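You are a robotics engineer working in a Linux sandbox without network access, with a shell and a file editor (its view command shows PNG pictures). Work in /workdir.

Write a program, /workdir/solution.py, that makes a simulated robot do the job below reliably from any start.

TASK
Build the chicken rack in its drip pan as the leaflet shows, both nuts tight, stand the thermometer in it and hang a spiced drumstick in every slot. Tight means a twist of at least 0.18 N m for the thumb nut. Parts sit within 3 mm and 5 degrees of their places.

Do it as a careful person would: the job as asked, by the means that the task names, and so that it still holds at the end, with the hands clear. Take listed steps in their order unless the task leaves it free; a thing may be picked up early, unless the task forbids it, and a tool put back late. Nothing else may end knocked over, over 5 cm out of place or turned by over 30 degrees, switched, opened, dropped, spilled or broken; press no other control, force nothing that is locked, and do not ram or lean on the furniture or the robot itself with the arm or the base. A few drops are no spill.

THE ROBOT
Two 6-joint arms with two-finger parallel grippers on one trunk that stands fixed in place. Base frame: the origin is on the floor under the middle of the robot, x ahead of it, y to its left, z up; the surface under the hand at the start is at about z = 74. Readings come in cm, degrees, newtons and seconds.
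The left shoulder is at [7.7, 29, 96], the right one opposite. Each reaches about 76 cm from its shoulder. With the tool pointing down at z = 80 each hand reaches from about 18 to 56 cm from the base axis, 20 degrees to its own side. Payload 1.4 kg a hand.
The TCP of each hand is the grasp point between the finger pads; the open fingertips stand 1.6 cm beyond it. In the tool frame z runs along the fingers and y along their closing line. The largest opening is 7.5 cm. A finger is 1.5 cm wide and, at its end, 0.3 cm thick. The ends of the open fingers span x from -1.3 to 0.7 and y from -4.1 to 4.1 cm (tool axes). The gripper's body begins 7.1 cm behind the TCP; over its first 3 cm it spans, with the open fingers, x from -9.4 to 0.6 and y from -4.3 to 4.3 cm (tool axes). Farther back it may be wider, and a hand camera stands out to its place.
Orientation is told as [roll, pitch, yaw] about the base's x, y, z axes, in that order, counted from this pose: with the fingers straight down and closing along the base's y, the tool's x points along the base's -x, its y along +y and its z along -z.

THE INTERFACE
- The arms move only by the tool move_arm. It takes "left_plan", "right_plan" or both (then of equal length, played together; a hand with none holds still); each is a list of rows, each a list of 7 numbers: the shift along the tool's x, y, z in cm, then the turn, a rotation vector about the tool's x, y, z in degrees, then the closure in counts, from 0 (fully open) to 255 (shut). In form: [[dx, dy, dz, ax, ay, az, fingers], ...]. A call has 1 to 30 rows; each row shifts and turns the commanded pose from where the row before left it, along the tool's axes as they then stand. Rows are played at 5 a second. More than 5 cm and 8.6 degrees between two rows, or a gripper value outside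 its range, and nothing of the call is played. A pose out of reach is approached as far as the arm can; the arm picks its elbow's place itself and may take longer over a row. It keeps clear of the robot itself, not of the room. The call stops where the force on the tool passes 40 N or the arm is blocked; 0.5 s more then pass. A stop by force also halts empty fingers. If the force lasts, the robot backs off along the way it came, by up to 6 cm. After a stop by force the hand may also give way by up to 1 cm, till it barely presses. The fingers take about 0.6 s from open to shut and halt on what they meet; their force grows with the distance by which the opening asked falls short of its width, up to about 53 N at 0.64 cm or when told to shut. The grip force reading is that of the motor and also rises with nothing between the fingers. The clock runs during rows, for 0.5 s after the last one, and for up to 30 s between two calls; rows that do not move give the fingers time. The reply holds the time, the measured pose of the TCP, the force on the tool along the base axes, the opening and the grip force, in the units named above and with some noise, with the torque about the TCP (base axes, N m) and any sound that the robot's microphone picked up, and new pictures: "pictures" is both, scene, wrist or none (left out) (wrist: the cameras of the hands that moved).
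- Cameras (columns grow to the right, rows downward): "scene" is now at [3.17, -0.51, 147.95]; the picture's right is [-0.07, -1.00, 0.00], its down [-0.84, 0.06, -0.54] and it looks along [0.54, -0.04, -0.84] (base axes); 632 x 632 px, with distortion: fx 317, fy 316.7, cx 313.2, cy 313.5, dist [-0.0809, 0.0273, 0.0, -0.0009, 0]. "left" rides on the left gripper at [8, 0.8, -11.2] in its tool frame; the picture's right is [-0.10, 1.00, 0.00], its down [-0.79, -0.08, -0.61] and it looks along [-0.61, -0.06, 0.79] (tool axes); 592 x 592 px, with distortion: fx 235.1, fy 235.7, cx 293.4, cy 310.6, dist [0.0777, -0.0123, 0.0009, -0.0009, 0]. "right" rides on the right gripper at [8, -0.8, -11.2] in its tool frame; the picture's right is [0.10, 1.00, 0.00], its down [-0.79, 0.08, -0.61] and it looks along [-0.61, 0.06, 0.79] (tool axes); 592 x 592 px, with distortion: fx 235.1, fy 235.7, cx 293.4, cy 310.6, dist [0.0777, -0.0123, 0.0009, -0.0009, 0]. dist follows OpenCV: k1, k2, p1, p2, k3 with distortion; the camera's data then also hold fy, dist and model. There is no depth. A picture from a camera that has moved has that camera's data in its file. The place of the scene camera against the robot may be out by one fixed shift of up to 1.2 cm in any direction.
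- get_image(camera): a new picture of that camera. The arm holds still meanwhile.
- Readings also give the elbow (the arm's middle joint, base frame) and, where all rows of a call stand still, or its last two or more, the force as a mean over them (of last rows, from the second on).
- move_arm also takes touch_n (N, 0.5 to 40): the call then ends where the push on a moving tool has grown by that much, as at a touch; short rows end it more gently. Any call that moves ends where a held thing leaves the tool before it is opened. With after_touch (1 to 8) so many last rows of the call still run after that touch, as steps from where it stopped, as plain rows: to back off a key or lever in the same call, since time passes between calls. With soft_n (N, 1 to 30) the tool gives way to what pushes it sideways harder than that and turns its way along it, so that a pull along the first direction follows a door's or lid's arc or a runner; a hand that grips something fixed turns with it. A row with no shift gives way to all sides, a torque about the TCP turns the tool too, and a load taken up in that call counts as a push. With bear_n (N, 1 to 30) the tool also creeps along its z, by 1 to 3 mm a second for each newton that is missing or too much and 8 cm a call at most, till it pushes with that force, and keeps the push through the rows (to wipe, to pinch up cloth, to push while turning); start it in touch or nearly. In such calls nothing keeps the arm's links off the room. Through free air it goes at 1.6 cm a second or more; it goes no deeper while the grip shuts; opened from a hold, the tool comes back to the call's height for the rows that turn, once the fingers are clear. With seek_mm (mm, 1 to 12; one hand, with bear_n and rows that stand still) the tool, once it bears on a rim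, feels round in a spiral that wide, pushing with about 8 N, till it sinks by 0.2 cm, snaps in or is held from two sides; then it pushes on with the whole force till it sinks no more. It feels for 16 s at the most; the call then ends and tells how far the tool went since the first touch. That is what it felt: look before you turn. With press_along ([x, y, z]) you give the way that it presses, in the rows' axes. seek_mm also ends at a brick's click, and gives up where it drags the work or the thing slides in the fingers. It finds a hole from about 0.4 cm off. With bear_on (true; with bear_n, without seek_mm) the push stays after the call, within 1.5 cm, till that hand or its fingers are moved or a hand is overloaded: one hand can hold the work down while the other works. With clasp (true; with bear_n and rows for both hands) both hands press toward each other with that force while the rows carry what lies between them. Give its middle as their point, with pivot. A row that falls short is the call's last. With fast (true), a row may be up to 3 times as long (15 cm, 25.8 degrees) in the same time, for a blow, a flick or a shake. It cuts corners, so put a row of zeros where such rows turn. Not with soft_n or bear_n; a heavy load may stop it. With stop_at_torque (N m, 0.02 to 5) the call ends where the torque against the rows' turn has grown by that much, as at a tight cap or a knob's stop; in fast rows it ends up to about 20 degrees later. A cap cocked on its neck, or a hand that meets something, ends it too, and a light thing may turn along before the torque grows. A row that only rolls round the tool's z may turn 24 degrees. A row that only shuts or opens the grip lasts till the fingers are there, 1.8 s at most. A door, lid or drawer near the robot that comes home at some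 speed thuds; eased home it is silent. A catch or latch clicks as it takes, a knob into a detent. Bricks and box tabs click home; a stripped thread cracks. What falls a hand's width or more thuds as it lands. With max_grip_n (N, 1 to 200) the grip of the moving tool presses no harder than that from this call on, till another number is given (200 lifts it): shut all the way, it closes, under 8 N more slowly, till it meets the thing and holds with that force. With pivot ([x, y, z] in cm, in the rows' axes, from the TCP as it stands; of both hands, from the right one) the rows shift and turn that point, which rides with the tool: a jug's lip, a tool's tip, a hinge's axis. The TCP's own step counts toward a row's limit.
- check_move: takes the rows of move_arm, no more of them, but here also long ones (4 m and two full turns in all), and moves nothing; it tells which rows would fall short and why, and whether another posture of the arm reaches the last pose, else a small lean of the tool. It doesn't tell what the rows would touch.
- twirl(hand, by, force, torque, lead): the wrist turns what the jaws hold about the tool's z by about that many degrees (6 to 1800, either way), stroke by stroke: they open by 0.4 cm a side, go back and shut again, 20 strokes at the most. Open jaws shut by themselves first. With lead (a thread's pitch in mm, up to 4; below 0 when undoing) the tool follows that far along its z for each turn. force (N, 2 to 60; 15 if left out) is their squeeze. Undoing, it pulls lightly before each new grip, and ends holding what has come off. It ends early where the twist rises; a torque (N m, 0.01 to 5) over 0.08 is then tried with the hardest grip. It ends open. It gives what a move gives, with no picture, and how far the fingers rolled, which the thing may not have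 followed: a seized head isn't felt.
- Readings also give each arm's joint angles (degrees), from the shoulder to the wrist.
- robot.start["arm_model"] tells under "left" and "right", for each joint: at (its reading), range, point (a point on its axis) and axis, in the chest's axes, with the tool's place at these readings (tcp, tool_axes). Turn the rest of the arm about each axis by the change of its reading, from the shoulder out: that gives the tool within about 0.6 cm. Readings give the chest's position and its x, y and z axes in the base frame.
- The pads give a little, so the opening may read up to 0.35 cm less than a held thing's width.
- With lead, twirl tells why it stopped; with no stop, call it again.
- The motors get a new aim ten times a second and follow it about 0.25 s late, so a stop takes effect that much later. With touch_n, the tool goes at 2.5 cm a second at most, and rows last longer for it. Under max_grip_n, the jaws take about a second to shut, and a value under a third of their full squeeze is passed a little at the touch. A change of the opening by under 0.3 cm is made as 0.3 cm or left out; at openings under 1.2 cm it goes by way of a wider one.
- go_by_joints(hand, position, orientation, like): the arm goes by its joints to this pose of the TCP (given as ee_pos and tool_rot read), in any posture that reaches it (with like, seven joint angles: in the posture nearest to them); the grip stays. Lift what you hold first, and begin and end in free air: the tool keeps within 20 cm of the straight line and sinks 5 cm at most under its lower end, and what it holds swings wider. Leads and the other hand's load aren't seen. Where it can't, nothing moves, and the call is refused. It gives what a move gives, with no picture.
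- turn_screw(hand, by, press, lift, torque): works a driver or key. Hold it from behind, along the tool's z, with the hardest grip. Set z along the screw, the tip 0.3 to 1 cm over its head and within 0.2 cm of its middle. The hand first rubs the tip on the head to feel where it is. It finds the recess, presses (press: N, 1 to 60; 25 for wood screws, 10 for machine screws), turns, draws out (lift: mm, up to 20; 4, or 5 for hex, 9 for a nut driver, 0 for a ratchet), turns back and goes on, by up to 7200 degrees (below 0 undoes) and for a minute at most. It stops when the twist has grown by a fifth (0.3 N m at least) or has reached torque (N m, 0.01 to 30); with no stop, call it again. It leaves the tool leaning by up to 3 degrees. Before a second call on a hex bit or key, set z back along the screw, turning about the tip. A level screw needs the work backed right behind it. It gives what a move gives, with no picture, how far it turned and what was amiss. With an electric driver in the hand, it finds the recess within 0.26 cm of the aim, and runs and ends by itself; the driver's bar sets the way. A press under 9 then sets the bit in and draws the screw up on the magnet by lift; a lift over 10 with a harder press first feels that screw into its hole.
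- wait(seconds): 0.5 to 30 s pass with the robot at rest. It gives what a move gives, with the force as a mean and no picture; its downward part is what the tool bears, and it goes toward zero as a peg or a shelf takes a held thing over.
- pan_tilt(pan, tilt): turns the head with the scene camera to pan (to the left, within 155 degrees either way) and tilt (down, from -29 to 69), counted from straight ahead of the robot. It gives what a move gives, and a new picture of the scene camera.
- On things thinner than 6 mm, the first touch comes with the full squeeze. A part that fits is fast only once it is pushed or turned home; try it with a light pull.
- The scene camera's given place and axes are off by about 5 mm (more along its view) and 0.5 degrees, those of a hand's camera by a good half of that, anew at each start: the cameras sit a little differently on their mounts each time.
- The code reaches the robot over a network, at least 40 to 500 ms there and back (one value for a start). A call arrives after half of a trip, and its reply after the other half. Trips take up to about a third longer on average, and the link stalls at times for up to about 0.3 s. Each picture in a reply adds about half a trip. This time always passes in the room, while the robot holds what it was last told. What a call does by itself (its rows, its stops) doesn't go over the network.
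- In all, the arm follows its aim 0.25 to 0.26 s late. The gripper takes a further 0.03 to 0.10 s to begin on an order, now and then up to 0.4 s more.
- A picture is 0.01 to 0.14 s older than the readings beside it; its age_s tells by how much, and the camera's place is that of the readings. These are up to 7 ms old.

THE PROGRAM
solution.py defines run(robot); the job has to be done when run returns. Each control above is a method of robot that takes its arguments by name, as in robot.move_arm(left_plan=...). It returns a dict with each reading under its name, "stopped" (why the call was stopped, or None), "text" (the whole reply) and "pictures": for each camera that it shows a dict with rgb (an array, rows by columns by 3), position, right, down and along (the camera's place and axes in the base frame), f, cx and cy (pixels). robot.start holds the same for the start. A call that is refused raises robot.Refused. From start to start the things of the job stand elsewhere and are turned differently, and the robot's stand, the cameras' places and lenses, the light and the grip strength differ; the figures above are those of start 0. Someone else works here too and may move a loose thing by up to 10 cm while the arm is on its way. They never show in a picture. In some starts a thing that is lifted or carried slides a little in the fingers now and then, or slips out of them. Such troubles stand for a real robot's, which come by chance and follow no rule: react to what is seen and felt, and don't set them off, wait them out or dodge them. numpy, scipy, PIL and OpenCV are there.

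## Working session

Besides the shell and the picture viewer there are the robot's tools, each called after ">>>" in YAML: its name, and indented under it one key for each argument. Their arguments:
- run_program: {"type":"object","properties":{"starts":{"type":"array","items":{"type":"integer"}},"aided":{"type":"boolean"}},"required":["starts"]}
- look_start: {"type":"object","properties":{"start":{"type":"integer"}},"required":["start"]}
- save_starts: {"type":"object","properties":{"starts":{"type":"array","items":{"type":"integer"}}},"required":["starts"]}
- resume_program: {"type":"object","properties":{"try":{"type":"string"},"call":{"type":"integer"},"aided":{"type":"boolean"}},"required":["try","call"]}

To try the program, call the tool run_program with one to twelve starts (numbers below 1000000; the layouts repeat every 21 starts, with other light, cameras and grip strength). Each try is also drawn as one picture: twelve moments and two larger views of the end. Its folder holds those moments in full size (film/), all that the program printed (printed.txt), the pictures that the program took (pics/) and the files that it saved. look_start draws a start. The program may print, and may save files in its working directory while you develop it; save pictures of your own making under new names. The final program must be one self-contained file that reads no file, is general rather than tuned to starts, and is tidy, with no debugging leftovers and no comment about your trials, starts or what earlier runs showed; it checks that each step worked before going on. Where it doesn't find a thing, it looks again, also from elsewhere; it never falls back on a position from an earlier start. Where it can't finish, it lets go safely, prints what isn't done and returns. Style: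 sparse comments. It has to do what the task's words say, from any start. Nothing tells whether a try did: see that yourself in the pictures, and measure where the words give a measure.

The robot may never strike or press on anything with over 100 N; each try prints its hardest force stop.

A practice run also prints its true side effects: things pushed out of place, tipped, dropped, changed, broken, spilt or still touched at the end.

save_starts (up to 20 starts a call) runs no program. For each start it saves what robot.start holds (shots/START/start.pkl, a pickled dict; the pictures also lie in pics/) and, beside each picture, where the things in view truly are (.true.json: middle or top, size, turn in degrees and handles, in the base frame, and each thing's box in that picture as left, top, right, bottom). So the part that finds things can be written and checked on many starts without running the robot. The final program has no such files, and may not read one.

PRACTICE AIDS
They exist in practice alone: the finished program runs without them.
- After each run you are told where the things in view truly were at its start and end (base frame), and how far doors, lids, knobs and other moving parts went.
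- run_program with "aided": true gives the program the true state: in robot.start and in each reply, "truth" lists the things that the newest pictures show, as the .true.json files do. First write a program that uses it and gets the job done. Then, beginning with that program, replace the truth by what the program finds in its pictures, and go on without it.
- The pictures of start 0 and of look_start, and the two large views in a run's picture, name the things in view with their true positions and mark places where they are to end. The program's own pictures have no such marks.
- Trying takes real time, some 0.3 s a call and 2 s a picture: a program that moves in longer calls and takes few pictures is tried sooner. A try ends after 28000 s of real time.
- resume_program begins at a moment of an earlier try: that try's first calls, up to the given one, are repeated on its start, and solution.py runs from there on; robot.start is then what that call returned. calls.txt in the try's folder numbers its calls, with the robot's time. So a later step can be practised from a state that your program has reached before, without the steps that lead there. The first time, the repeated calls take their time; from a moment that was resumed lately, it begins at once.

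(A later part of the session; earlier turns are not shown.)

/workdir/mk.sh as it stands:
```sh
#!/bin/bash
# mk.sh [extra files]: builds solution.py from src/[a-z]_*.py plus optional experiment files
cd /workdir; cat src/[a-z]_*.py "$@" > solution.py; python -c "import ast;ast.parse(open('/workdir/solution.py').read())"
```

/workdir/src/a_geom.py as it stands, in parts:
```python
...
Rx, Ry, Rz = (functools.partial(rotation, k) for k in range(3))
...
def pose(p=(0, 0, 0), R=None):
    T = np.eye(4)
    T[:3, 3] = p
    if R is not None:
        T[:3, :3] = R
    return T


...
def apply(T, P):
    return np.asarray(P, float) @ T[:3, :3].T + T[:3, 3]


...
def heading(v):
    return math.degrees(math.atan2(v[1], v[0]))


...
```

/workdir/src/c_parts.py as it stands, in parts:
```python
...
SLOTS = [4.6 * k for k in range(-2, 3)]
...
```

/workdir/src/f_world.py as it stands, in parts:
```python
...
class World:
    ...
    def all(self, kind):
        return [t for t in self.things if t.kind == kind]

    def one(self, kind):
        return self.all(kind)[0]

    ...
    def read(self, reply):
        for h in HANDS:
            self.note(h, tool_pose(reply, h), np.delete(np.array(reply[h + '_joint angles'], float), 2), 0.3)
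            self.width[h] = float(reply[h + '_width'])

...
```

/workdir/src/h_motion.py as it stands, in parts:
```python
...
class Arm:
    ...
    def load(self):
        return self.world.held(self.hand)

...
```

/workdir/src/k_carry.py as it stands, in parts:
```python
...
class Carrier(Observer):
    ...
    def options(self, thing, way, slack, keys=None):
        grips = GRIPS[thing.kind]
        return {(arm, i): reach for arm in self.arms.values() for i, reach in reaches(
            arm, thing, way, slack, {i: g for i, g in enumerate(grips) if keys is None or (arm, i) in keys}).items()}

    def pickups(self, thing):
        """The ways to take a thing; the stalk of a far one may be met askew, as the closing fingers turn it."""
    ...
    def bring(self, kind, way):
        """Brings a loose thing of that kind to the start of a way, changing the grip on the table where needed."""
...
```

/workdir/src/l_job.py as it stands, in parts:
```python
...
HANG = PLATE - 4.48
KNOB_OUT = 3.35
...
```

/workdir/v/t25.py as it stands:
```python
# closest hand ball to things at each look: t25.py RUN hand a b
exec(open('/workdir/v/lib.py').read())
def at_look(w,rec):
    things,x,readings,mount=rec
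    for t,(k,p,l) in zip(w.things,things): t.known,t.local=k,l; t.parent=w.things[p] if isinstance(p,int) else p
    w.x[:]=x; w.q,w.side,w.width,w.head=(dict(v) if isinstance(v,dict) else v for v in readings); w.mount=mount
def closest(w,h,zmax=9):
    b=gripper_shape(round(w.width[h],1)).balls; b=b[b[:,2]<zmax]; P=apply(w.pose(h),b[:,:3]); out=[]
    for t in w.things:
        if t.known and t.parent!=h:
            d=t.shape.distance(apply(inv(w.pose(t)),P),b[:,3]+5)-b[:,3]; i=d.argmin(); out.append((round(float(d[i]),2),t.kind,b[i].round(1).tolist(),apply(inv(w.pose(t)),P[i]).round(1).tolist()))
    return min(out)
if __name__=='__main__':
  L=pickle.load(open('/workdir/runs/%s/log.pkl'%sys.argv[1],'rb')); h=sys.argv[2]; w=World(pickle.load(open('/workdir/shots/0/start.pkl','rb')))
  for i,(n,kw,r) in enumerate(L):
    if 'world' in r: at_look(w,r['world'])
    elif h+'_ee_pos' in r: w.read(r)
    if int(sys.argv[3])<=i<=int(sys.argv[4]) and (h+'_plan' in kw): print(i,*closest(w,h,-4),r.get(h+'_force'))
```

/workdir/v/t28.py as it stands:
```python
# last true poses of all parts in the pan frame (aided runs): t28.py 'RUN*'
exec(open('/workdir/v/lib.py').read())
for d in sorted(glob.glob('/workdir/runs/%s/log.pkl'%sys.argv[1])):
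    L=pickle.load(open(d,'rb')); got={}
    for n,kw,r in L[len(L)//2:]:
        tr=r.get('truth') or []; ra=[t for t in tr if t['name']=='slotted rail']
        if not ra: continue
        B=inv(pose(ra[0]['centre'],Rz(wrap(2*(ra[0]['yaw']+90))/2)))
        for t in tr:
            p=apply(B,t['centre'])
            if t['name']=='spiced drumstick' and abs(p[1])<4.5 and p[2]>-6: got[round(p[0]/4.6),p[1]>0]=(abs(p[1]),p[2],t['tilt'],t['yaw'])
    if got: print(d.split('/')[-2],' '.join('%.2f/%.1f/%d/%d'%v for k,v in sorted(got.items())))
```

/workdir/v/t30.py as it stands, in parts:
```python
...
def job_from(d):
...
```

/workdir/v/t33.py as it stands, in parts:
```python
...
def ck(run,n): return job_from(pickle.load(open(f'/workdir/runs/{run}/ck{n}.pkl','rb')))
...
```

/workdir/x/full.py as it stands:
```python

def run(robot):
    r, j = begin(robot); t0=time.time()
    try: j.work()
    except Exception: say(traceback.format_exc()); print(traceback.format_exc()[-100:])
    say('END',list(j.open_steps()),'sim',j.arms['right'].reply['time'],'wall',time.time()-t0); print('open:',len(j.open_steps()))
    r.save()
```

```bash
cd /workdir; sed -n 1,175p src/c_parts.py | grep -n -A22 -E "def rail|def drumstick|def brace|def upright" | head -120; v/py v/t28.py '033*' | tail -20
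```

```text
47:def upright_shape():
48-    s = Shape(0.3)
49-    s.plate(-1.4, 1.4, -5, 5, 0, FOOT)
50-    s.plate(-1.1, 1.1, -2, 2, SHOULDER - 0.4, SHOULDER)
51-    s.corners(rectangle(-0.5, 0.5, -1.1, 1.1), CHEEK, SHOULDER - 0.4, METAL)
52-    s.block(-0.5, 0.5, -1.1, 1.1, FOOT, SHOULDER - 0.4)
53-    s.cylinder(0.25, SHOULDER, STUD_TOP, ANY)
54-    s.beads((0, 0, 15.2), (0, 0, 16.1), 2, 0.3)
55-    for a in (1, -1):
56-        for b in (1, -1):
57-            s.plate(a * 0.5, a * 1.4, b * 0.7, b * 1.1, FOOT, CHEEK, ANY)
58-        s.beads((a * 0.85, -4.5, 0.6), (a * 0.85, 4.5, 0.6), 9, 0.6)
59-        s.beads((0, a * 0.6, 2), (0, a * 0.6, 14), 10, 0.6)
60-        s.beads((a * 0.8, -1.7, 14.6), (a * 0.8, 1.7, 14.6), 3, 0.3)
61-    return s
62-
63-
64:def brace_shape():
65-    s = Shape(0.3, 0.03)
66-    s.plate(-12.85, 12.85, -0.6, 0.6, -0.6, 0.6)
67-    s.beads((-12.25, 0, 0), (12.25, 0, 0), 25, 0.6)
68-    return s
69-
70-
71:def rail_shape():
72-    s = Shape(0.3)
73-    half = arc(14.2, 4.2, 0.8, 0, 90)
74-    for x in SLOTS[::-1]:
75-        half += [(x + 1.2, 5), (x + 0.79, 4.3)] + arc(x + 0.3, SLOT_END + 0.5, 0.49, 0, -90)
76-        half += arc(x - 0.3, SLOT_END + 0.5, 0.49, -90, -180) + [(x - 0.79, 4.3), (x - 1.2, 5)]
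77-    half += arc(-14.2, 4.2, 0.8, 90, 180)
78-    ends = [-15] + [x + d for x in SLOTS for d in (-0.85, 0.85)] + [15]
79-    for x0, x1 in zip(ends[::2], ends[1::2]):
80-        tooth = rectangle(x0, x1, -4.2, 4.2) + rectangle(x0 + 0.7, x1 - 0.7, -5, 5)
81-        s.solid([(x, y, z) for x, y in tooth for z in (0, PLATE)])
82-    s.block(-11, 11, -SLOT_END, SLOT_END, 0, PLATE)
83-    s.cylinder(1.0, PLATE, 2.0, ANY)
84-    for z, up in ((PLATE, 1), (0, -1)):
85-        s.face(mirrored(half), z, up, METAL)
86-        for a in (1, -1):
87-            s.ring(a * SPAN, 0.35, z, -1, up, METAL)
88-    for a in (1, -1):
89-        s.plate(a * 2, a * 10, -0.4, 0.4, PLATE, 1.7, ANY)
90-    for y in (-4.8, -2.4, 0, 2.4, 4.8):
91-        s.beads((-14.8, y, 0.2), (14.8, y, 0.2), 16, 0.2)
92-    return s
93-
--
115:def drumstick_shape():
116-    s = Shape(rough=0.1)
117-    n = len(DRUM_PROFILE)
118-    s.lathe(np.c_[tuple(np.interp(np.arange(0, n - 0.9, 0.5), range(n), v) for v in DRUM_PROFILE.T)], ORANGE)
119-    for part in ([1, 3, 4, 6, 7, 10], [10, 13], [14, 15, 16, 17]):
120-        s.round_solid(DRUM_PROFILE[part] * [0.9 if len(part) == 2 else 0.97, 1], 8)
121-    for z, r in ((-3.9, 1.9), (-1.9, 1.9), (0, 1.4), (1.4, 1.0), (2.6, 0.65), (3.7, 0.62)):
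122-        s.beads((0, 0, z), (0, 0, z), 1, r)
123-    s.balls = np.vstack([s.balls, np.c_[0.65 * circle(6) + 5.0 * Z, np.full(6, 0.5)]])
124-    return s
125-
126-
127-def board_shape():
128-    s = Shape(0.7, 0.04)
129-    s.plate(-16.75, 16.75, -7, 7, 0, BOARD, BRIGHT)
130-    return s
131-
132-
133-def block_shape():
134-    s = Shape(0.5, 0.03)
135-    s.face(rectangle(-2.5, 2.5, -2.5, 2.5), 0, -1, ANY, RIM)
136-    s.corners(rectangle(-2.5, 2.5, -2.5, 2.5), 0, 5.5, ANY)
137-    s.plate(-2.5, 2.5, -2.5, 2.5, 0, 5.5, BRIGHT)
033_start14 3.10/-5.2/0/180 3.40/-5.2/0/-24 3.30/-5.2/0/180 3.30/-5.2/0/-24 3.10/-5.2/0/168 3.30/-5.2/0/12 3.30/-5.2/0/180 3.20/-5.2/0/27 3.10/-5.2/0/144 3.30/-5.2/0/24
033_start20 3.30/-5.2/0/-180 3.10/-5.2/0/12 3.20/-5.2/0/168 3.20/-5.2/0/12 3.20/-5.2/0/180 3.20/-5.2/0/12 3.40/-5.2/0/156 3.30/-5.2/0/24 3.20/-5.2/0/144 3.30/-5.2/0/24
033_start23 3.26/-5.2/0/-170 3.14/-5.2/0/-14 3.18/-5.2/0/-169 3.12/-5.2/0/-26 3.30/-5.2/0/178 3.20/-5.2/0/-1 3.52/-5.2/0/178 3.18/-5.2/0/11 3.34/-5.2/0/154 3.06/-5.2/0/22
033_start25 3.33/-5.2/0/10 3.13/-5.2/0/-170 3.42/-5.2/0/178 3.27/-5.2/0/-1 3.43/-5.2/0/-171 3.36/-5.2/0/-13 3.34/-5.2/0/154 3.17/-5.2/0/10
033_start26 3.14/-5.2/0/-167 3.36/-5.2/0/34 3.12/-5.2/0/169 3.18/-5.2/0/12 3.40/-5.2/0/-180 3.10/-5.2/0/13 3.28/-5.2/0/157 3.12/-5.2/0/25 3.26/-5.2/0/133 3.14/-5.2/0/25
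033_start3 3.19/-5.2/0/-171 3.12/-5.2/0/-27 3.44/-5.2/0/177 3.36/-5.2/0/-27 3.31/-5.2/0/177 3.30/-5.2/0/9 3.45/-5.2/0/141 3.15/-5.2/0/21 3.32/-5.2/0/141 3.28/-5.2/0/21
033_start31 3.06/-5.2/0/88 3.25/-5.2/0/16 3.10/-5.2/0/159 3.33/-5.2/0/51 3.22/-5.2/0/160 3.20/-5.2/0/16 3.13/-5.2/0/147 3.18/-5.2/0/28 3.46/-5.2/0/124 3.05/-5.2/0/27
033_start33 3.26/-5.2/0/-170 3.34/-5.2/0/-25 3.18/-5.2/0/-169 3.32/-5.2/0/4 3.30/-5.2/0/-169 3.30/-5.2/0/11 3.32/-5.2/0/177 3.38/-5.2/0/10 3.24/-5.2/0/154 3.36/-5.2/0/23
033_start40 3.20/-5.2/0/-173 3.45/-5.2/0/-172 3.17/-5.2/0/175 3.18/-5.2/0/-29 3.32/-5.2/0/-176 3.22/-5.2/0/7 3.20/-5.2/0/163 3.16/-5.2/0/7 3.35/-5.2/0/151 3.29/-5.2/0/19
033_start6 3.23/-5.2/0/-172 3.40/-5.2/0/164 3.32/-5.2/0/-172 3.37/-5.2/0/152 3.40/-5.2/0/128 3.88/-5.2/0/35
033_start9 3.40/-5.2/0/84 3.20/-5.2/0/167 3.30/-5.2/0/12 3.20/-5.2/0/156 3.20/-5.2/0/-12 3.30/-5.2/0/144 3.30/-5.2/0/24 3.40/-5.2/0/120 3.40/-5.2/0/24
```

View /workdir/runs/033_start6/film.png

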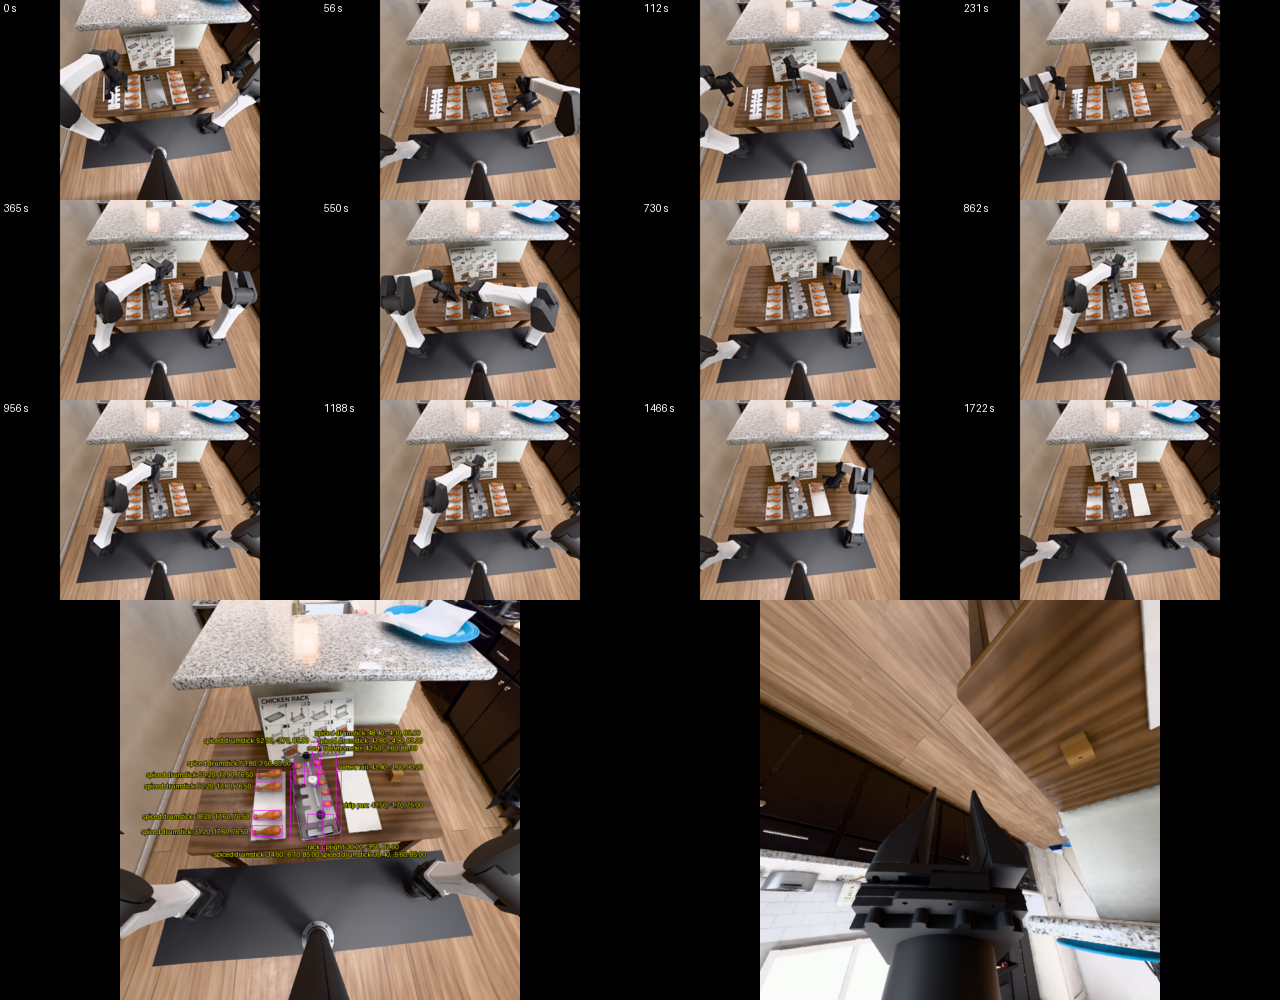

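```bash
cd /workdir; cat v/t33.py; cat > v/t47.py <<'E'
exec(open('/workdir/v/t33.py').read().split("if __name__")[0])
j,w=ck('033_start6',777)
t=[t for t in w.all('drumstick') if t.parent is j.pan and not t.done][0]
print(t.local)
st=j.pickups(t); print(len(st),[(a.hand,i,round(r.cost,1)) for (a,i),r in st.items()])
side,x=1,SLOTS[-1]
def goal(out=KNOB_OUT, height=0.0):
    T = w.pose(w.one('rail'))
    return pose(apply(T, (x, side * out, 0)) + (HANG + height) * Z, Rz(heading(T[:, 0]) + 90))
way=[goal(out, 0.9) for out in (7.5, 5, KNOB_OUT)]
en=j.options(t,way,1.0); print(len(en),[(a.hand,i,round(r.cost,1)) for (a,i),r in en.items()])
E
./mk.sh x/dev.py x/full.py; v/py v/t47.py
```

```text
# t33.py RUN_startS ck : list loose things
exec(open('/workdir/v/t30.py').read().split("if __name__")[0])
def ck(run,n): return job_from(pickle.load(open(f'/workdir/runs/{run}/ck{n}.pkl','rb')))
if __name__=='__main__':
    j,w=ck(*sys.argv[1:3])
    for t in w.things:
        if t.kind in sys.argv[3:] and not t.done: print(t.kind,t.known,w.pose(t)[:3,3],round(heading(w.pose(t)[:,0])),t.kind in GRIPS and len(j.pickups(t)))Traceback (most recent call last):
  File "/workdir/v/t47.py", line 1, in <module>
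    exec(open('/workdir/v/t33.py').read().split("if __name__")[0])
    ~~~~^^^^^^^^^^^^^^^^^^^^^^^^^^^^^^^^^^^^^^^^^^^^^^^^^^^^^^^^^^
  File "<string>", line 2
    exec(open('/workdir/v/t30.py').read().split("
                                                ^
SyntaxError: unterminated string literal (detected at line 2)
```

```bash
cd /workdir; cat > v/ck.py <<'E'
exec(open('/workdir/v/t30.py').read().split("if __"+"name__")[0])
def ck(run,n): return job_from(pickle.load(open(f'/workdir/runs/{run}/ck{n}.pkl','rb')))
E
sed -i '1s/.*/exec(open("\/workdir\/v\/ck.py").read())/' v/t47.py; v/py v/t47.py; cat v/t30.py; cat x/dev.py; v/py v/show.py 033_start6 500 751 754 757 758 760 761 772 773 776
```

```text
[[-0.   -1.    0.01  8.96]
 [ 1.   -0.    0.    3.95]
 [-0.    0.01  1.   11.12]
 [ 0.    0.    0.    1.  ]]
0 []
19 [('left', 4, np.float64(3.5)), ('left', 5, np.float64(1.8)), ('left', 6, np.float64(1.7)), ('left', 34, np.float64(1.4)), ('left', 35, np.float64(1.2)), ('left', 36, np.float64(1.2)), ('left', 37, np.float64(1.2)), ('left', 38, np.float64(1.2)), ('left', 39, np.float64(1.2)), ('left', 40, np.float64(1.2)), ('left', 41, np.float64(1.6)), ('left', 42, np.float64(5.1)), ('right', 34, np.float64(3.7)), ('right', 35, np.float64(2.6)), ('right', 36, np.float64(1.7)), ('right', 37, np.float64(1.4)), ('right', 38, np.float64(1.2)), ('right', 39, np.float64(1.2)), ('right', 40, np.float64(1.2))]
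# replay doubtful looks ('pre' snapshots) with the present follow: t30.py RUN_startS [calls]
exec(open('/workdir/v/lib.py').read())
def job_from(d):
    class R: start=pickle.load(open('/workdir/shots/0/start.pkl','rb'))
    j=Job(R); w=j.world; vars(w).update(d['w']); vars(j).update(d['job'])
    for t,v in zip(w.things,d['things']):
        vars(t).update(v)
        if isinstance(t.parent,int): t.parent=w.things[t.parent]
    for h,a in j.arms.items(): vars(a).update({k:v for k,v in d['arms'][h].items() if not k.startswith('drag')})
    h=d.get('hop'); j.hop=h and Hop(h[0],w.things[h[1]],j.arms[h[2]],Grip(*h[3]),Reach(*h[4]),Reach(*h[5]),h[6])
    return j,w
if __name__=='__main__':
  IM=[]
  for spec in sys.argv[1:]:
    run,calls=spec.split(':'); calls=[int(c) for c in calls.split(',')]
    lines={int(l.split()[0]):l for l in open(f'/workdir/runs/{run}/dbg.txt') if l.split()[1:2]==['see']}
    L=list(load_log(run,lambda n:any(c-2<=n<=c for c in calls)))
    for c in calls:
        r=L[c][2]; n=len(lines[c].split()[2]); print(lines[c].strip()[:200])
        if 'pre' not in r: continue
        j,w=job_from(pickle.loads(r['pre']))
        V=[w.view(*list(L[i][2]['pictures'].items())[0]) for i in range(c-n+1,c+1)]
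        kinds=[s.split()[0] for s in lines[c].split('|')[1:]]; tool=w.pose(V[0].camera)[:3,3]
        things=[min((t for t in w.things if t.known and t.kind[:2]==k),key=lambda t:norm(w.pose(t)[:3,3]-tool)-9*(t.parent in HANDS)) for k in kinds]
        A=[t.local for t in things]; t0=time.time(); s=w.follow(V,things)
        print('     now',*['| %s %.2f moved %.2f/%.1f'%(t.kind[:2],s.get(t,-1),norm(gap(l,t.local)[:3]),norm(gap(l,t.local)[3:])) for t,l in zip(things,A)],'%.1fs'%(time.time()-t0))
        IM+=[overlay(w,v,480) for v in V]
  sheet(IM[:6],min(3,len(IM)))

# ---- development aids
import pickle, time, traceback
np.set_printoptions(precision=2, suppress=True, linewidth=190)
KIND={'drip pan':'pan','rack upright':'upright','cross brace':'brace','slotted rail':'rail','oven thermometer':'thermometer','spiced drumstick':'drumstick','thumb nut':'nut'}
MID={'pan':1,'upright':8.2,'brace':0,'rail':1,'thermometer':0,'drumstick':0,'nut':.9}
def true_pose(t):
    k=KIND[t['name']]
    R=Rz(t['yaw'])@Rx(t['tilt']) if k in('drumstick','thermometer') else Rz(t['yaw']+90)
    return k,pose(np.array(t['centre'])-R[:,2]*MID[k],R)
class Recorder:
    def __init__(s, robot):
        s.robot=robot; s.Refused=robot.Refused; s.start=robot.start; s.log=[('start',{},s.pack(robot.start))]
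    def pack(s,r):
        r=dict(r)
        if r.get('pictures'): r['pictures']={c:{**p,'rgb':BASE[0]+len(getattr(s,'log')) if 'log' in vars(s) else None} for c,p in r['pictures'].items()}
        return r
    def __getattr__(s,name):
        def f(**kw):
            r=getattr(s.robot,name)(**kw); s.log.append((name,kw,s.pack(r))); s.last=r; return r
        return f
    def save(s): pickle.dump(s.log,open('log.pkl','wb'))
def room18(w,truth):
    for t in truth:
        k,T=true_pose(t); w.put(next(a for a in w.all(k) if not a.known),T,lying(.04,.3))
    w.put(w.one('leaflet'),pose((59.96,-11.95,74),Rz(3.03)),lying(.3,.5)); w.put(w.one('block'),pose((50,-41,74)),lying(.1,.5))
    w.put(w.all('board')[0],pose((40.5,-25.65,74),Rz(1)),lying(.3,.5)); w.put(w.all('board')[1],pose((38.4,18.4,74),Rz(-2.7)),lying(.3,.5)); w.put(w.one('table'),pose((53,-3,74)),lying(.5,.2))
LOG=open('dbg.txt','w'); REC=[]
def say(*a):
    print('%4d'%(len(REC[0].log)-1+BASE[0] if REC else 0),*a,file=LOG,flush=True)
def off(w,t,truth):
    T=w.pose(t); c=[U for k,U in map(true_pose,[a for a in truth or [] if a['name'] in KIND]) if k==t.kind and norm(U[:3,3]-T[:3,3])<5]
    if not c: return None
    m=[0,0,MID[t.kind]]; return min((apply(T,m)-apply(U,m) for U in c),key=norm)
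def report(w,truth):
    for t in w.things:
        if t.kind!='drumstick' or not t.known: say('  ',t.kind,t.known and (w.pose(t)[:3,3],round(heading(w.pose(t)[:,0])),off(w,t,truth)))
def instrument(j,r):
    REC.append(r); w=j.world; look=j.look
    def look2(cameras,*things,**k):
        pre=snapshot(j); A=[w.pose(h) for h in cameras if h!='scene']; L=[t.local for t in things]; t0=time.time(); s=look(cameras,*things,**k); t0=time.time()-t0
        say('see',''.join(c[0] for c in cameras),'inn',*['%.2f'%norm(gap(a,w.pose(h))[:3]) for a,h in zip(A,[c for c in cameras if c!='scene'])],' '.join('%s%d'%(t.kind[:2],min(9,v*10)) for t,v in s.items() if t.kind not in('drumstick','board','leaflet') and t not in things),'d'+''.join('%d'%min(9,v*10) for t,v in s.items() if t.kind=='drumstick' and t not in things),
            *['| %s %.2f moved %.2f/%.1f'%(t.kind[:2],s.get(t,-1),norm(gap(l,t.local)[:3]),norm(gap(l,t.local)[3:])) for t,l in zip(things,L)],*[off(w,t,r.last.get('truth'))-off(w,j.pan,r.last.get('truth')) for t in things if t is not j.pan and off(w,t,r.last.get('truth')) is not None and off(w,j.pan,r.last.get('truth')) is not None])
        for i,view in zip(range(-len(cameras),0),list(j.views)[-len(cameras):]):
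            r.log[i][2]['world']=([(t.known,t.parent if not isinstance(t.parent,Thing) else w.things.index(t.parent),t.local) for t in w.things],w.x.copy(),view.readings,w.mount)
        if any(s.get(t,1)<.7 or norm(gap(l,t.local)[:3])>.3 for t,l in zip(things,L)): r.log[-1][2]['pre']=pre
        return s
    j.look=look2
    plan=j.plan
    def plan2(things,way):
        t0=time.time(); hop=plan(things,way); thing=hop.thing; T=w.pose(thing)@hop.take.spin@hop.grip.pose; U=hop.way[-1]@hop.give.spin@hop.grip.pose
        say('PLAN' if hop.way is way else 'DETOUR',thing.kind,'%.0fs'%(time.time()-t0),hop.arm.hand,'w',hop.grip.width,'%.1f'%hop.take.opening,'at',T[:3,3].round(),'q',hop.arm.solve(T).round(),'to',U[:3,3].round(),'q',hop.arm.solve(U).round(),'cost %.1f %.1f %.1f'%(hop.take.cost,hop.give.cost,hop.cost)); return hop
    j.plan=plan2
    for a in j.arms.values():
        def wrap_(a=a,jaws=a.jaws,call=a.call):
            def jaws2(*x,**k): jaws(*x,**k); x[0]==0 and LOUD[0]<50 and say('jaws',x,a.width,a.reply[a.hand+'_grasp_force'])
            def call2(*x,**k):
                try: return call(*x,**k)
                except Trouble as e: x[0]!="move_arm" and say("REFUSED",e); raise
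                finally:
                    extra=[l for l in a.reply['text'].split('\n') if not l.startswith(('left_','right_','time','chest','head','left joints','right joints','stops so far'))]
                    if extra: say('TEXT',extra)
            def settle2(goal,point=(0,0,0),*x,settle=a.settle,**k):
                n=len(r.log); f=a.follow; L=[gap(goal,a.tool,point)]
                def f2(*y,**z): f(*y,**z); L.append(gap(goal,a.tool,point))
                a.follow=f2
                try: return settle(goal,point,*x,**k)
                finally:
                    del a.follow; len(L)>LOUD[0] and say("settle",*[l[:3] for l in L])
            a.jaws=jaws2; a.call=call2; a.settle=settle2
        wrap_()
    global find
    f0=find
    def find2(w,views,thing,*a,**k):
        t0=time.time(); f=f0(w,views,thing,*a,**k); g=[]
        for s,T in f:
            if all(norm(T[:3,3]-U[:3,3])>4 for _,U in g): g.append((s,T))
        say('find',thing.kind,'%.0fs'%(time.time()-t0),' '.join('%.2f(%.0f,%.0f)'%(s,T[0,3],T[1,3]) for s,T in g[:len(w.all(thing.kind))+2][-4:])); return f
    find=find2
def stare(j,arm,point,way,near,far=None,spread=12):
    w=j.world; n=6000; rng=w.rng; d=unit(unit(way)+rng.normal(size=(n,3))*math.radians(spread)); x=unit(np.cross(rng.normal(size=(n,3)),d))
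    C=np.tile(np.eye(4),(n,1,1)); C[:,:3,:3]=np.stack([x,np.cross(d,x),d],-1)@Rx(rng.uniform(-40,-5,n)); r=rng.uniform(near,far or near+3,n); C[:,:3,3]=point-d*r[:,None]
    Q=arm.solve(C@inv(w.mount[arm.hand])); ok=spare(Q).min(1)>2; Q,d,r=Q[ok],d[ok],r[ok]; ok=arm.clearance(Q,load=arm.load)>1.2; Q,d,r=Q[ok],d[ok],r[ok]
    arm.travel(Q[np.argmin(strain(Q)+20*(1-d@unit(way))+4*r/near)])
def snapshot(j):
    w=j.world; n=len(REC[0].log)-1+BASE[0]; idx=lambda p:w.things.index(p) if isinstance(p,Thing) else p
    return pickle.dumps(dict(n=n,things=[{**{k:v for k,v in vars(t).items() if k!='shape'},'parent':idx(t.parent)} for t in w.things],
           w={k:v for k,v in vars(w).items() if k not in('things','see')},arms={h:{k:({x:y for x,y in v.items() if x!='pictures'} if k=='reply' else v) for k,v in vars(a).items() if k not in('robot','world') and not callable(v)} for h,a in j.arms.items()},
           job={k:v for k,v in vars(j).items() if isinstance(v,(int,float,np.ndarray,str))},hop=j.hop and (j.hop.cost,idx(j.hop.thing),j.hop.arm.hand,tuple(j.hop.grip),tuple(j.hop.take),tuple(j.hop.give),j.hop.way)))
def checkpoint(j,name):
    n=len(REC[0].log)-1+BASE[0]; open('ck%d.pkl'%n,'wb').write(snapshot(j))
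BASE=[0]; LOUD=[2]
def restore(j,path):
    if '@' in path: path,i=path.split('@'); d=pickle.loads(pickle.load(open(path+'/log.pkl','rb'))[int(i)][2]['ck'])
    else: d=pickle.load(open(path,'rb'))
    w=j.world; vars(w).update(d['w']); BASE[0]=d['n']; vars(j).update(d['job'])
    for t,v in zip(w.things,d['things']):
        vars(t).update(v)
        if isinstance(t.parent,int): t.parent=w.things[t.parent]
    for h,a in j.arms.items(): vars(a).update({k:v for k,v in d['arms'][h].items() if not(k.startswith('drag') and len(v)!=len(a.drag))})
    if 'aim' not in d['w']: w.aim={h:d['arms'][h]['aim'] for h in HANDS}; w.adrift=set(HANDS)
    h=d.get('hop'); j.hop=h and Hop(h[0],w.things[h[1]],j.arms[h[2]],Grip(*h[3]),Reach(*h[4]),Reach(*h[5]),h[6])
def begin(robot,resume=None):
    r=Recorder(robot)
    if resume:
        s=pickle.load(open('/workdir/shots/0/start.pkl','rb')); r.start={**s,**{k:v for k,v in robot.start.items() if k!='pictures'}}
    j=Job(r)
    if resume: restore(j,'/workdir/runs/'+resume)
    instrument(j,r); return r,j
```

View /workdir/v/a.png

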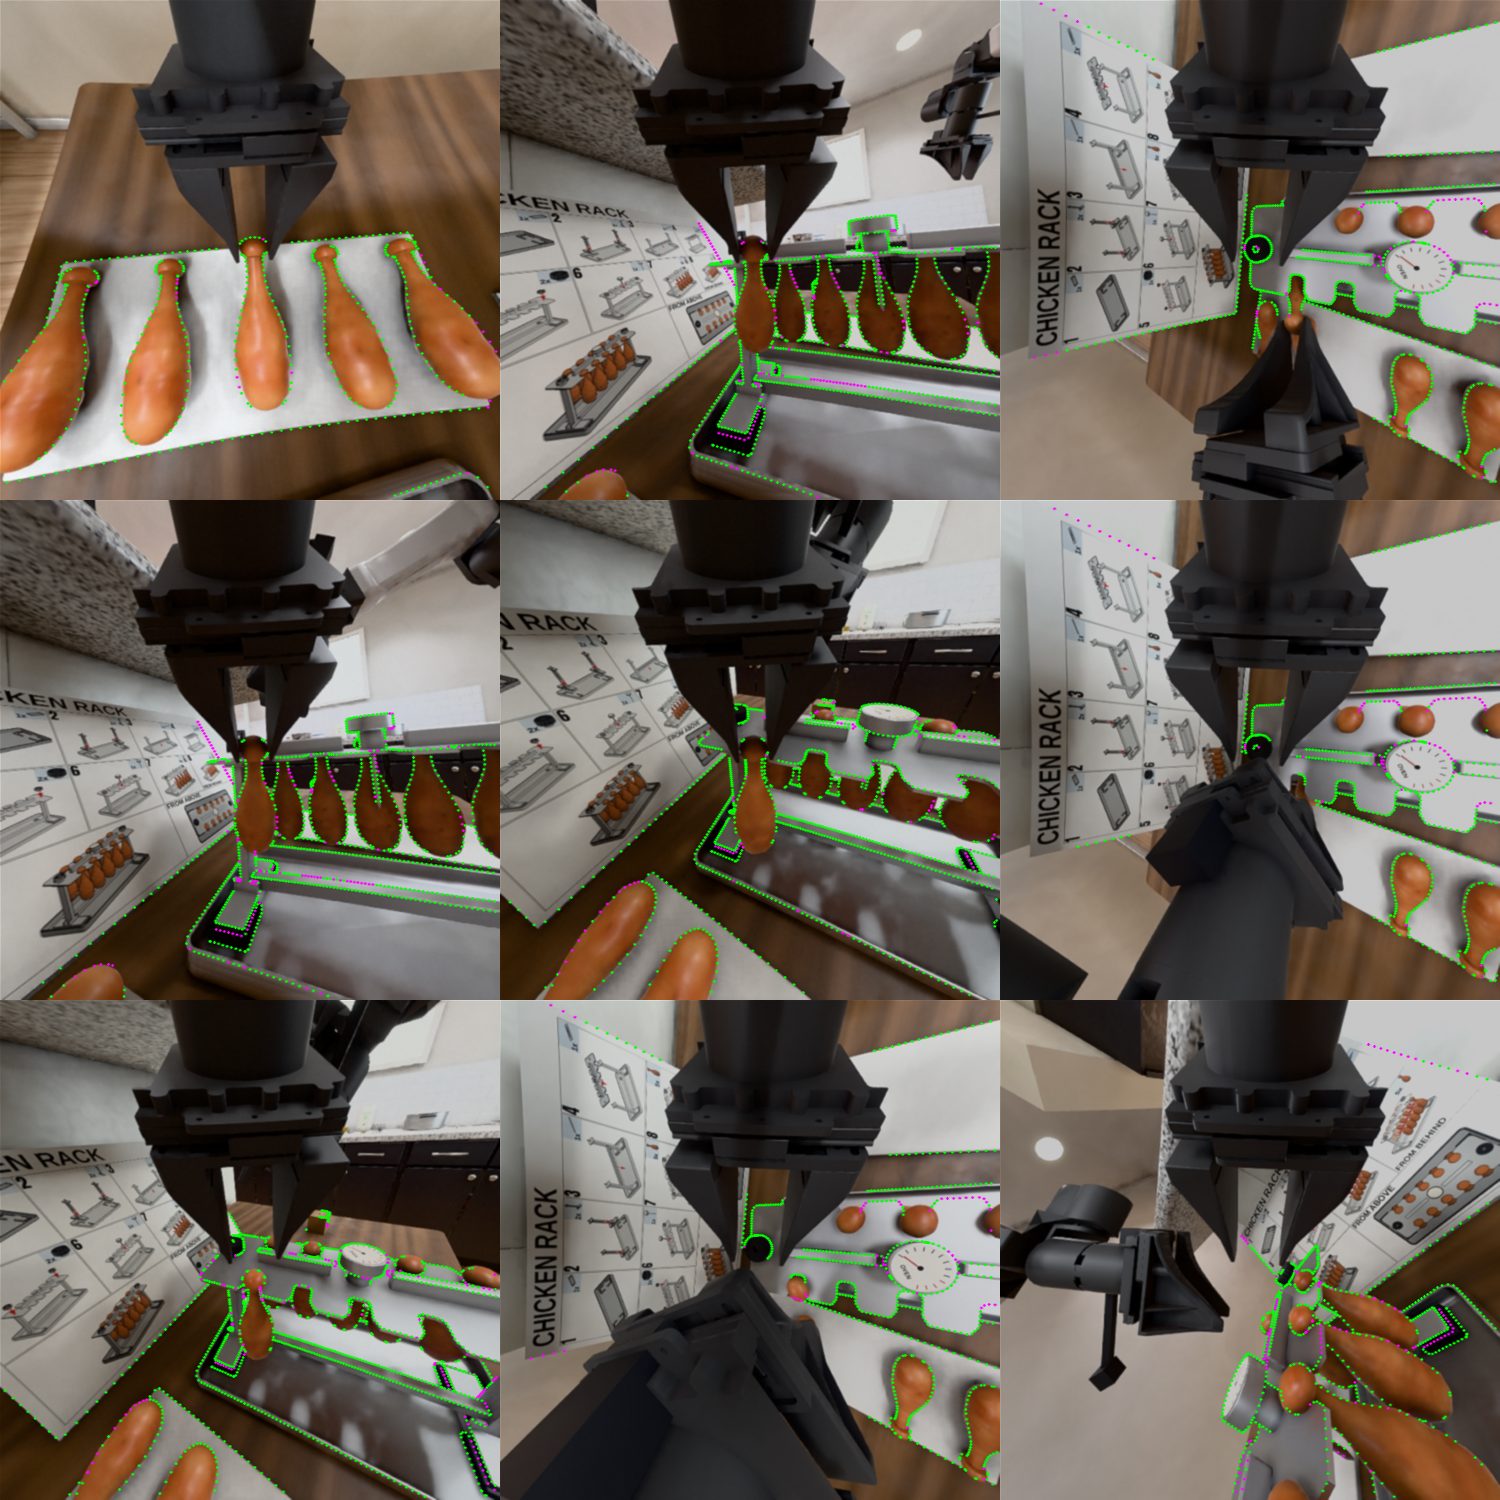

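```bash
cd /workdir
v/py v/t25.py 033_start6 left 762 767 | cut -c1-200; awk '$1>=87 && $1<=148' runs/033_start6/dbg.txt | cut -c1-200; awk '$1>148 && $1<=800' runs/033_start6/dbg.txt | grep -o "br[0-9]" | tr '\n' ' '
```

```text
762 4.89 rail [-0.6, -2.6, -5.2, 1.3] [5.8, 6.6, 7.5] [-0.5, 1.1, -0.5]
763 4.72 rail [-0.6, -2.6, -5.2, 1.3] [6.1, 4.6, 7.7] [-4.1, 3.0, -1.4]
764 4.59 rail [-0.6, -2.6, -5.2, 1.3] [6.0, 4.8, 7.6] [2.8, -1.8, -0.3]
765 4.68 rail [-0.6, -2.6, -5.2, 1.3] [6.0, 4.5, 7.7] [-3.2, 4.6, -0.7]
766 4.57 rail [-0.6, -2.6, -5.2, 1.3] [5.9, 5.1, 7.6] [4.0, -1.6, -0.4]
767 4.78 rail [-0.6, -2.6, -5.2, 1.3] [6.1, 4.4, 7.8] [-4.5, 3.2, -0.5]
  87 see rl inn 0.04 0.03 br9 ra9 nu6 nu7 bl9 d998887979 | pa 0.87 moved 0.00/0.0 | up 0.95 moved 0.07/0.3 [-0.01 -0.08  0.  ]
  87   left [-0.04 -0.03 -0.01] [-0.06 -0.03  0.02] [-0.03 -0.06  0.  ]
  87 STEP the brace 199.5 180.8
  87 PLAN brace 1s left w 1.2 2.8 at [55. 44. 76.] q [-16.  59.  72.  27.  86.  -8.] to [49. -1. 78.] q [ 37.  63.  57.  43. 106.  43.] cost 1.3 0.9 4.7
  93 see l inn 0.07 ra9 d | br 1.00 moved 0.04/0.0 [-0.18 -0.07 -0.03]
  95 see l inn 0.13 ra9 d | br 0.99 moved 0.02/0.0 [-0.18 -0.05 -0.04]
  98 see l inn 0.04 ra9 d | br 0.96 moved 0.02/0.0 [-0.17 -0.05 -0.04]
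  99 jaws (0, 200) 1.12 53.2
 101 see l inn 0.09 ra9 d | br 0.88 moved 0.04/0.3 [-0.39 -0.06 -0.01]
 107 see lr inn 0.14 0.21 ra9 nu8 nu3 d7757949899 | pa 0.90 moved 0.02/0.0 | br 0.93 moved 0.04/0.1 [-0.15 -0.07  0.03]
 110 see lr inn 0.07 0.06 ra9 nu8 nu3 d677939899 | pa 0.90 moved 0.02/0.0 | br 0.91 moved 0.02/0.1 [-0.12 -0.06 -0.04]
 114 see lr inn 0.11 0.06 ra7 nu8 nu3 d6878849899 | pa 0.90 moved 0.01/0.0 | br 0.84 moved 0.01/0.1 [-0.17 -0.1  -0.03]
 117 see lr inn 0.12 0.06 ra7 nu8 nu3 d5768849899 | pa 0.91 moved 0.01/0.0 | br 0.85 moved 0.49/3.4 [-0.   -0.14 -0.44]
 117   over [ 0.09 -0.1  -1.06  0.16 -3.32  0.5 ]
 122 settle [ 0.09 -0.1  -1.06] [ 0.05  0.02 -0.26] [ 0.01 -0.01 -0.23] [ 0.02 -0.01 -0.23] [ 0.04 -0.01 -0.24] [ 0.07 -0.02 -0.2 ]
 124 see lr inn 0.08 0.05 ra7 nu9 nu4 d7789449799 | pa 0.90 moved 0.01/0.0 | br 0.91 moved 0.14/0.2 [ 0.11 -0.15 -0.44]
 124   over [ 0.14  0.07 -0.15 -2.99 -0.48 -0.02]
 129 settle [ 0.14  0.07 -0.15] [ 0.12 -0.   -0.12] [ 0.13 -0.07 -0.12] [ 0.1  -0.04 -0.1 ] [ 0.07 -0.03 -0.07] [ 0.07 -0.02 -0.07]
 130   down [ 0.18  0.08 -0.49  0.02 -0.11  0.15] [-1.8  3.3 -1.1] [0. 0. 1.]
 132 see lr inn 0.08 0.04 ra7 nu8 nu4 d5779849799 | pa 0.91 moved 0.01/0.0 | br 0.88 moved 0.14/0.1 [ 0.3  -0.1  -0.46]
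 132   seen [ 0.23  0.12 -0.5   0.02  0.08  0.11]
 138 see lr inn 0.07 0.11 ra9 nu9 d986889 | pa 0.91 moved 0.02/0.0 | br 0.79 moved 0.02/0.2 [ 0.29 -0.03 -0.44]
 138   over [ 0.2   0.14  0.14  0.02 -0.13  0.11]
 148 see lr inn 0.10 0.09 ra9 nu9 d989879 | pa 0.89 moved 0.02/0.0 | br 1.00 moved 0.41/1.3 [-0.07 -0.06 -0.23]
 148   left [-0.17  0.2   0.62] [-0.14 -0.04  0.12]
 148 STEP the rail 296.3 317.0
 148 PLAN rail 0s left w 0.8 2.4 at [41. 34. 76.] q [ -6.  30. 124.   3.  89.  -2.] to [40. -2. 92.] q [ 44.  40.  66.  59. 108.  50.] cost 0.8 0.6 1.8
```

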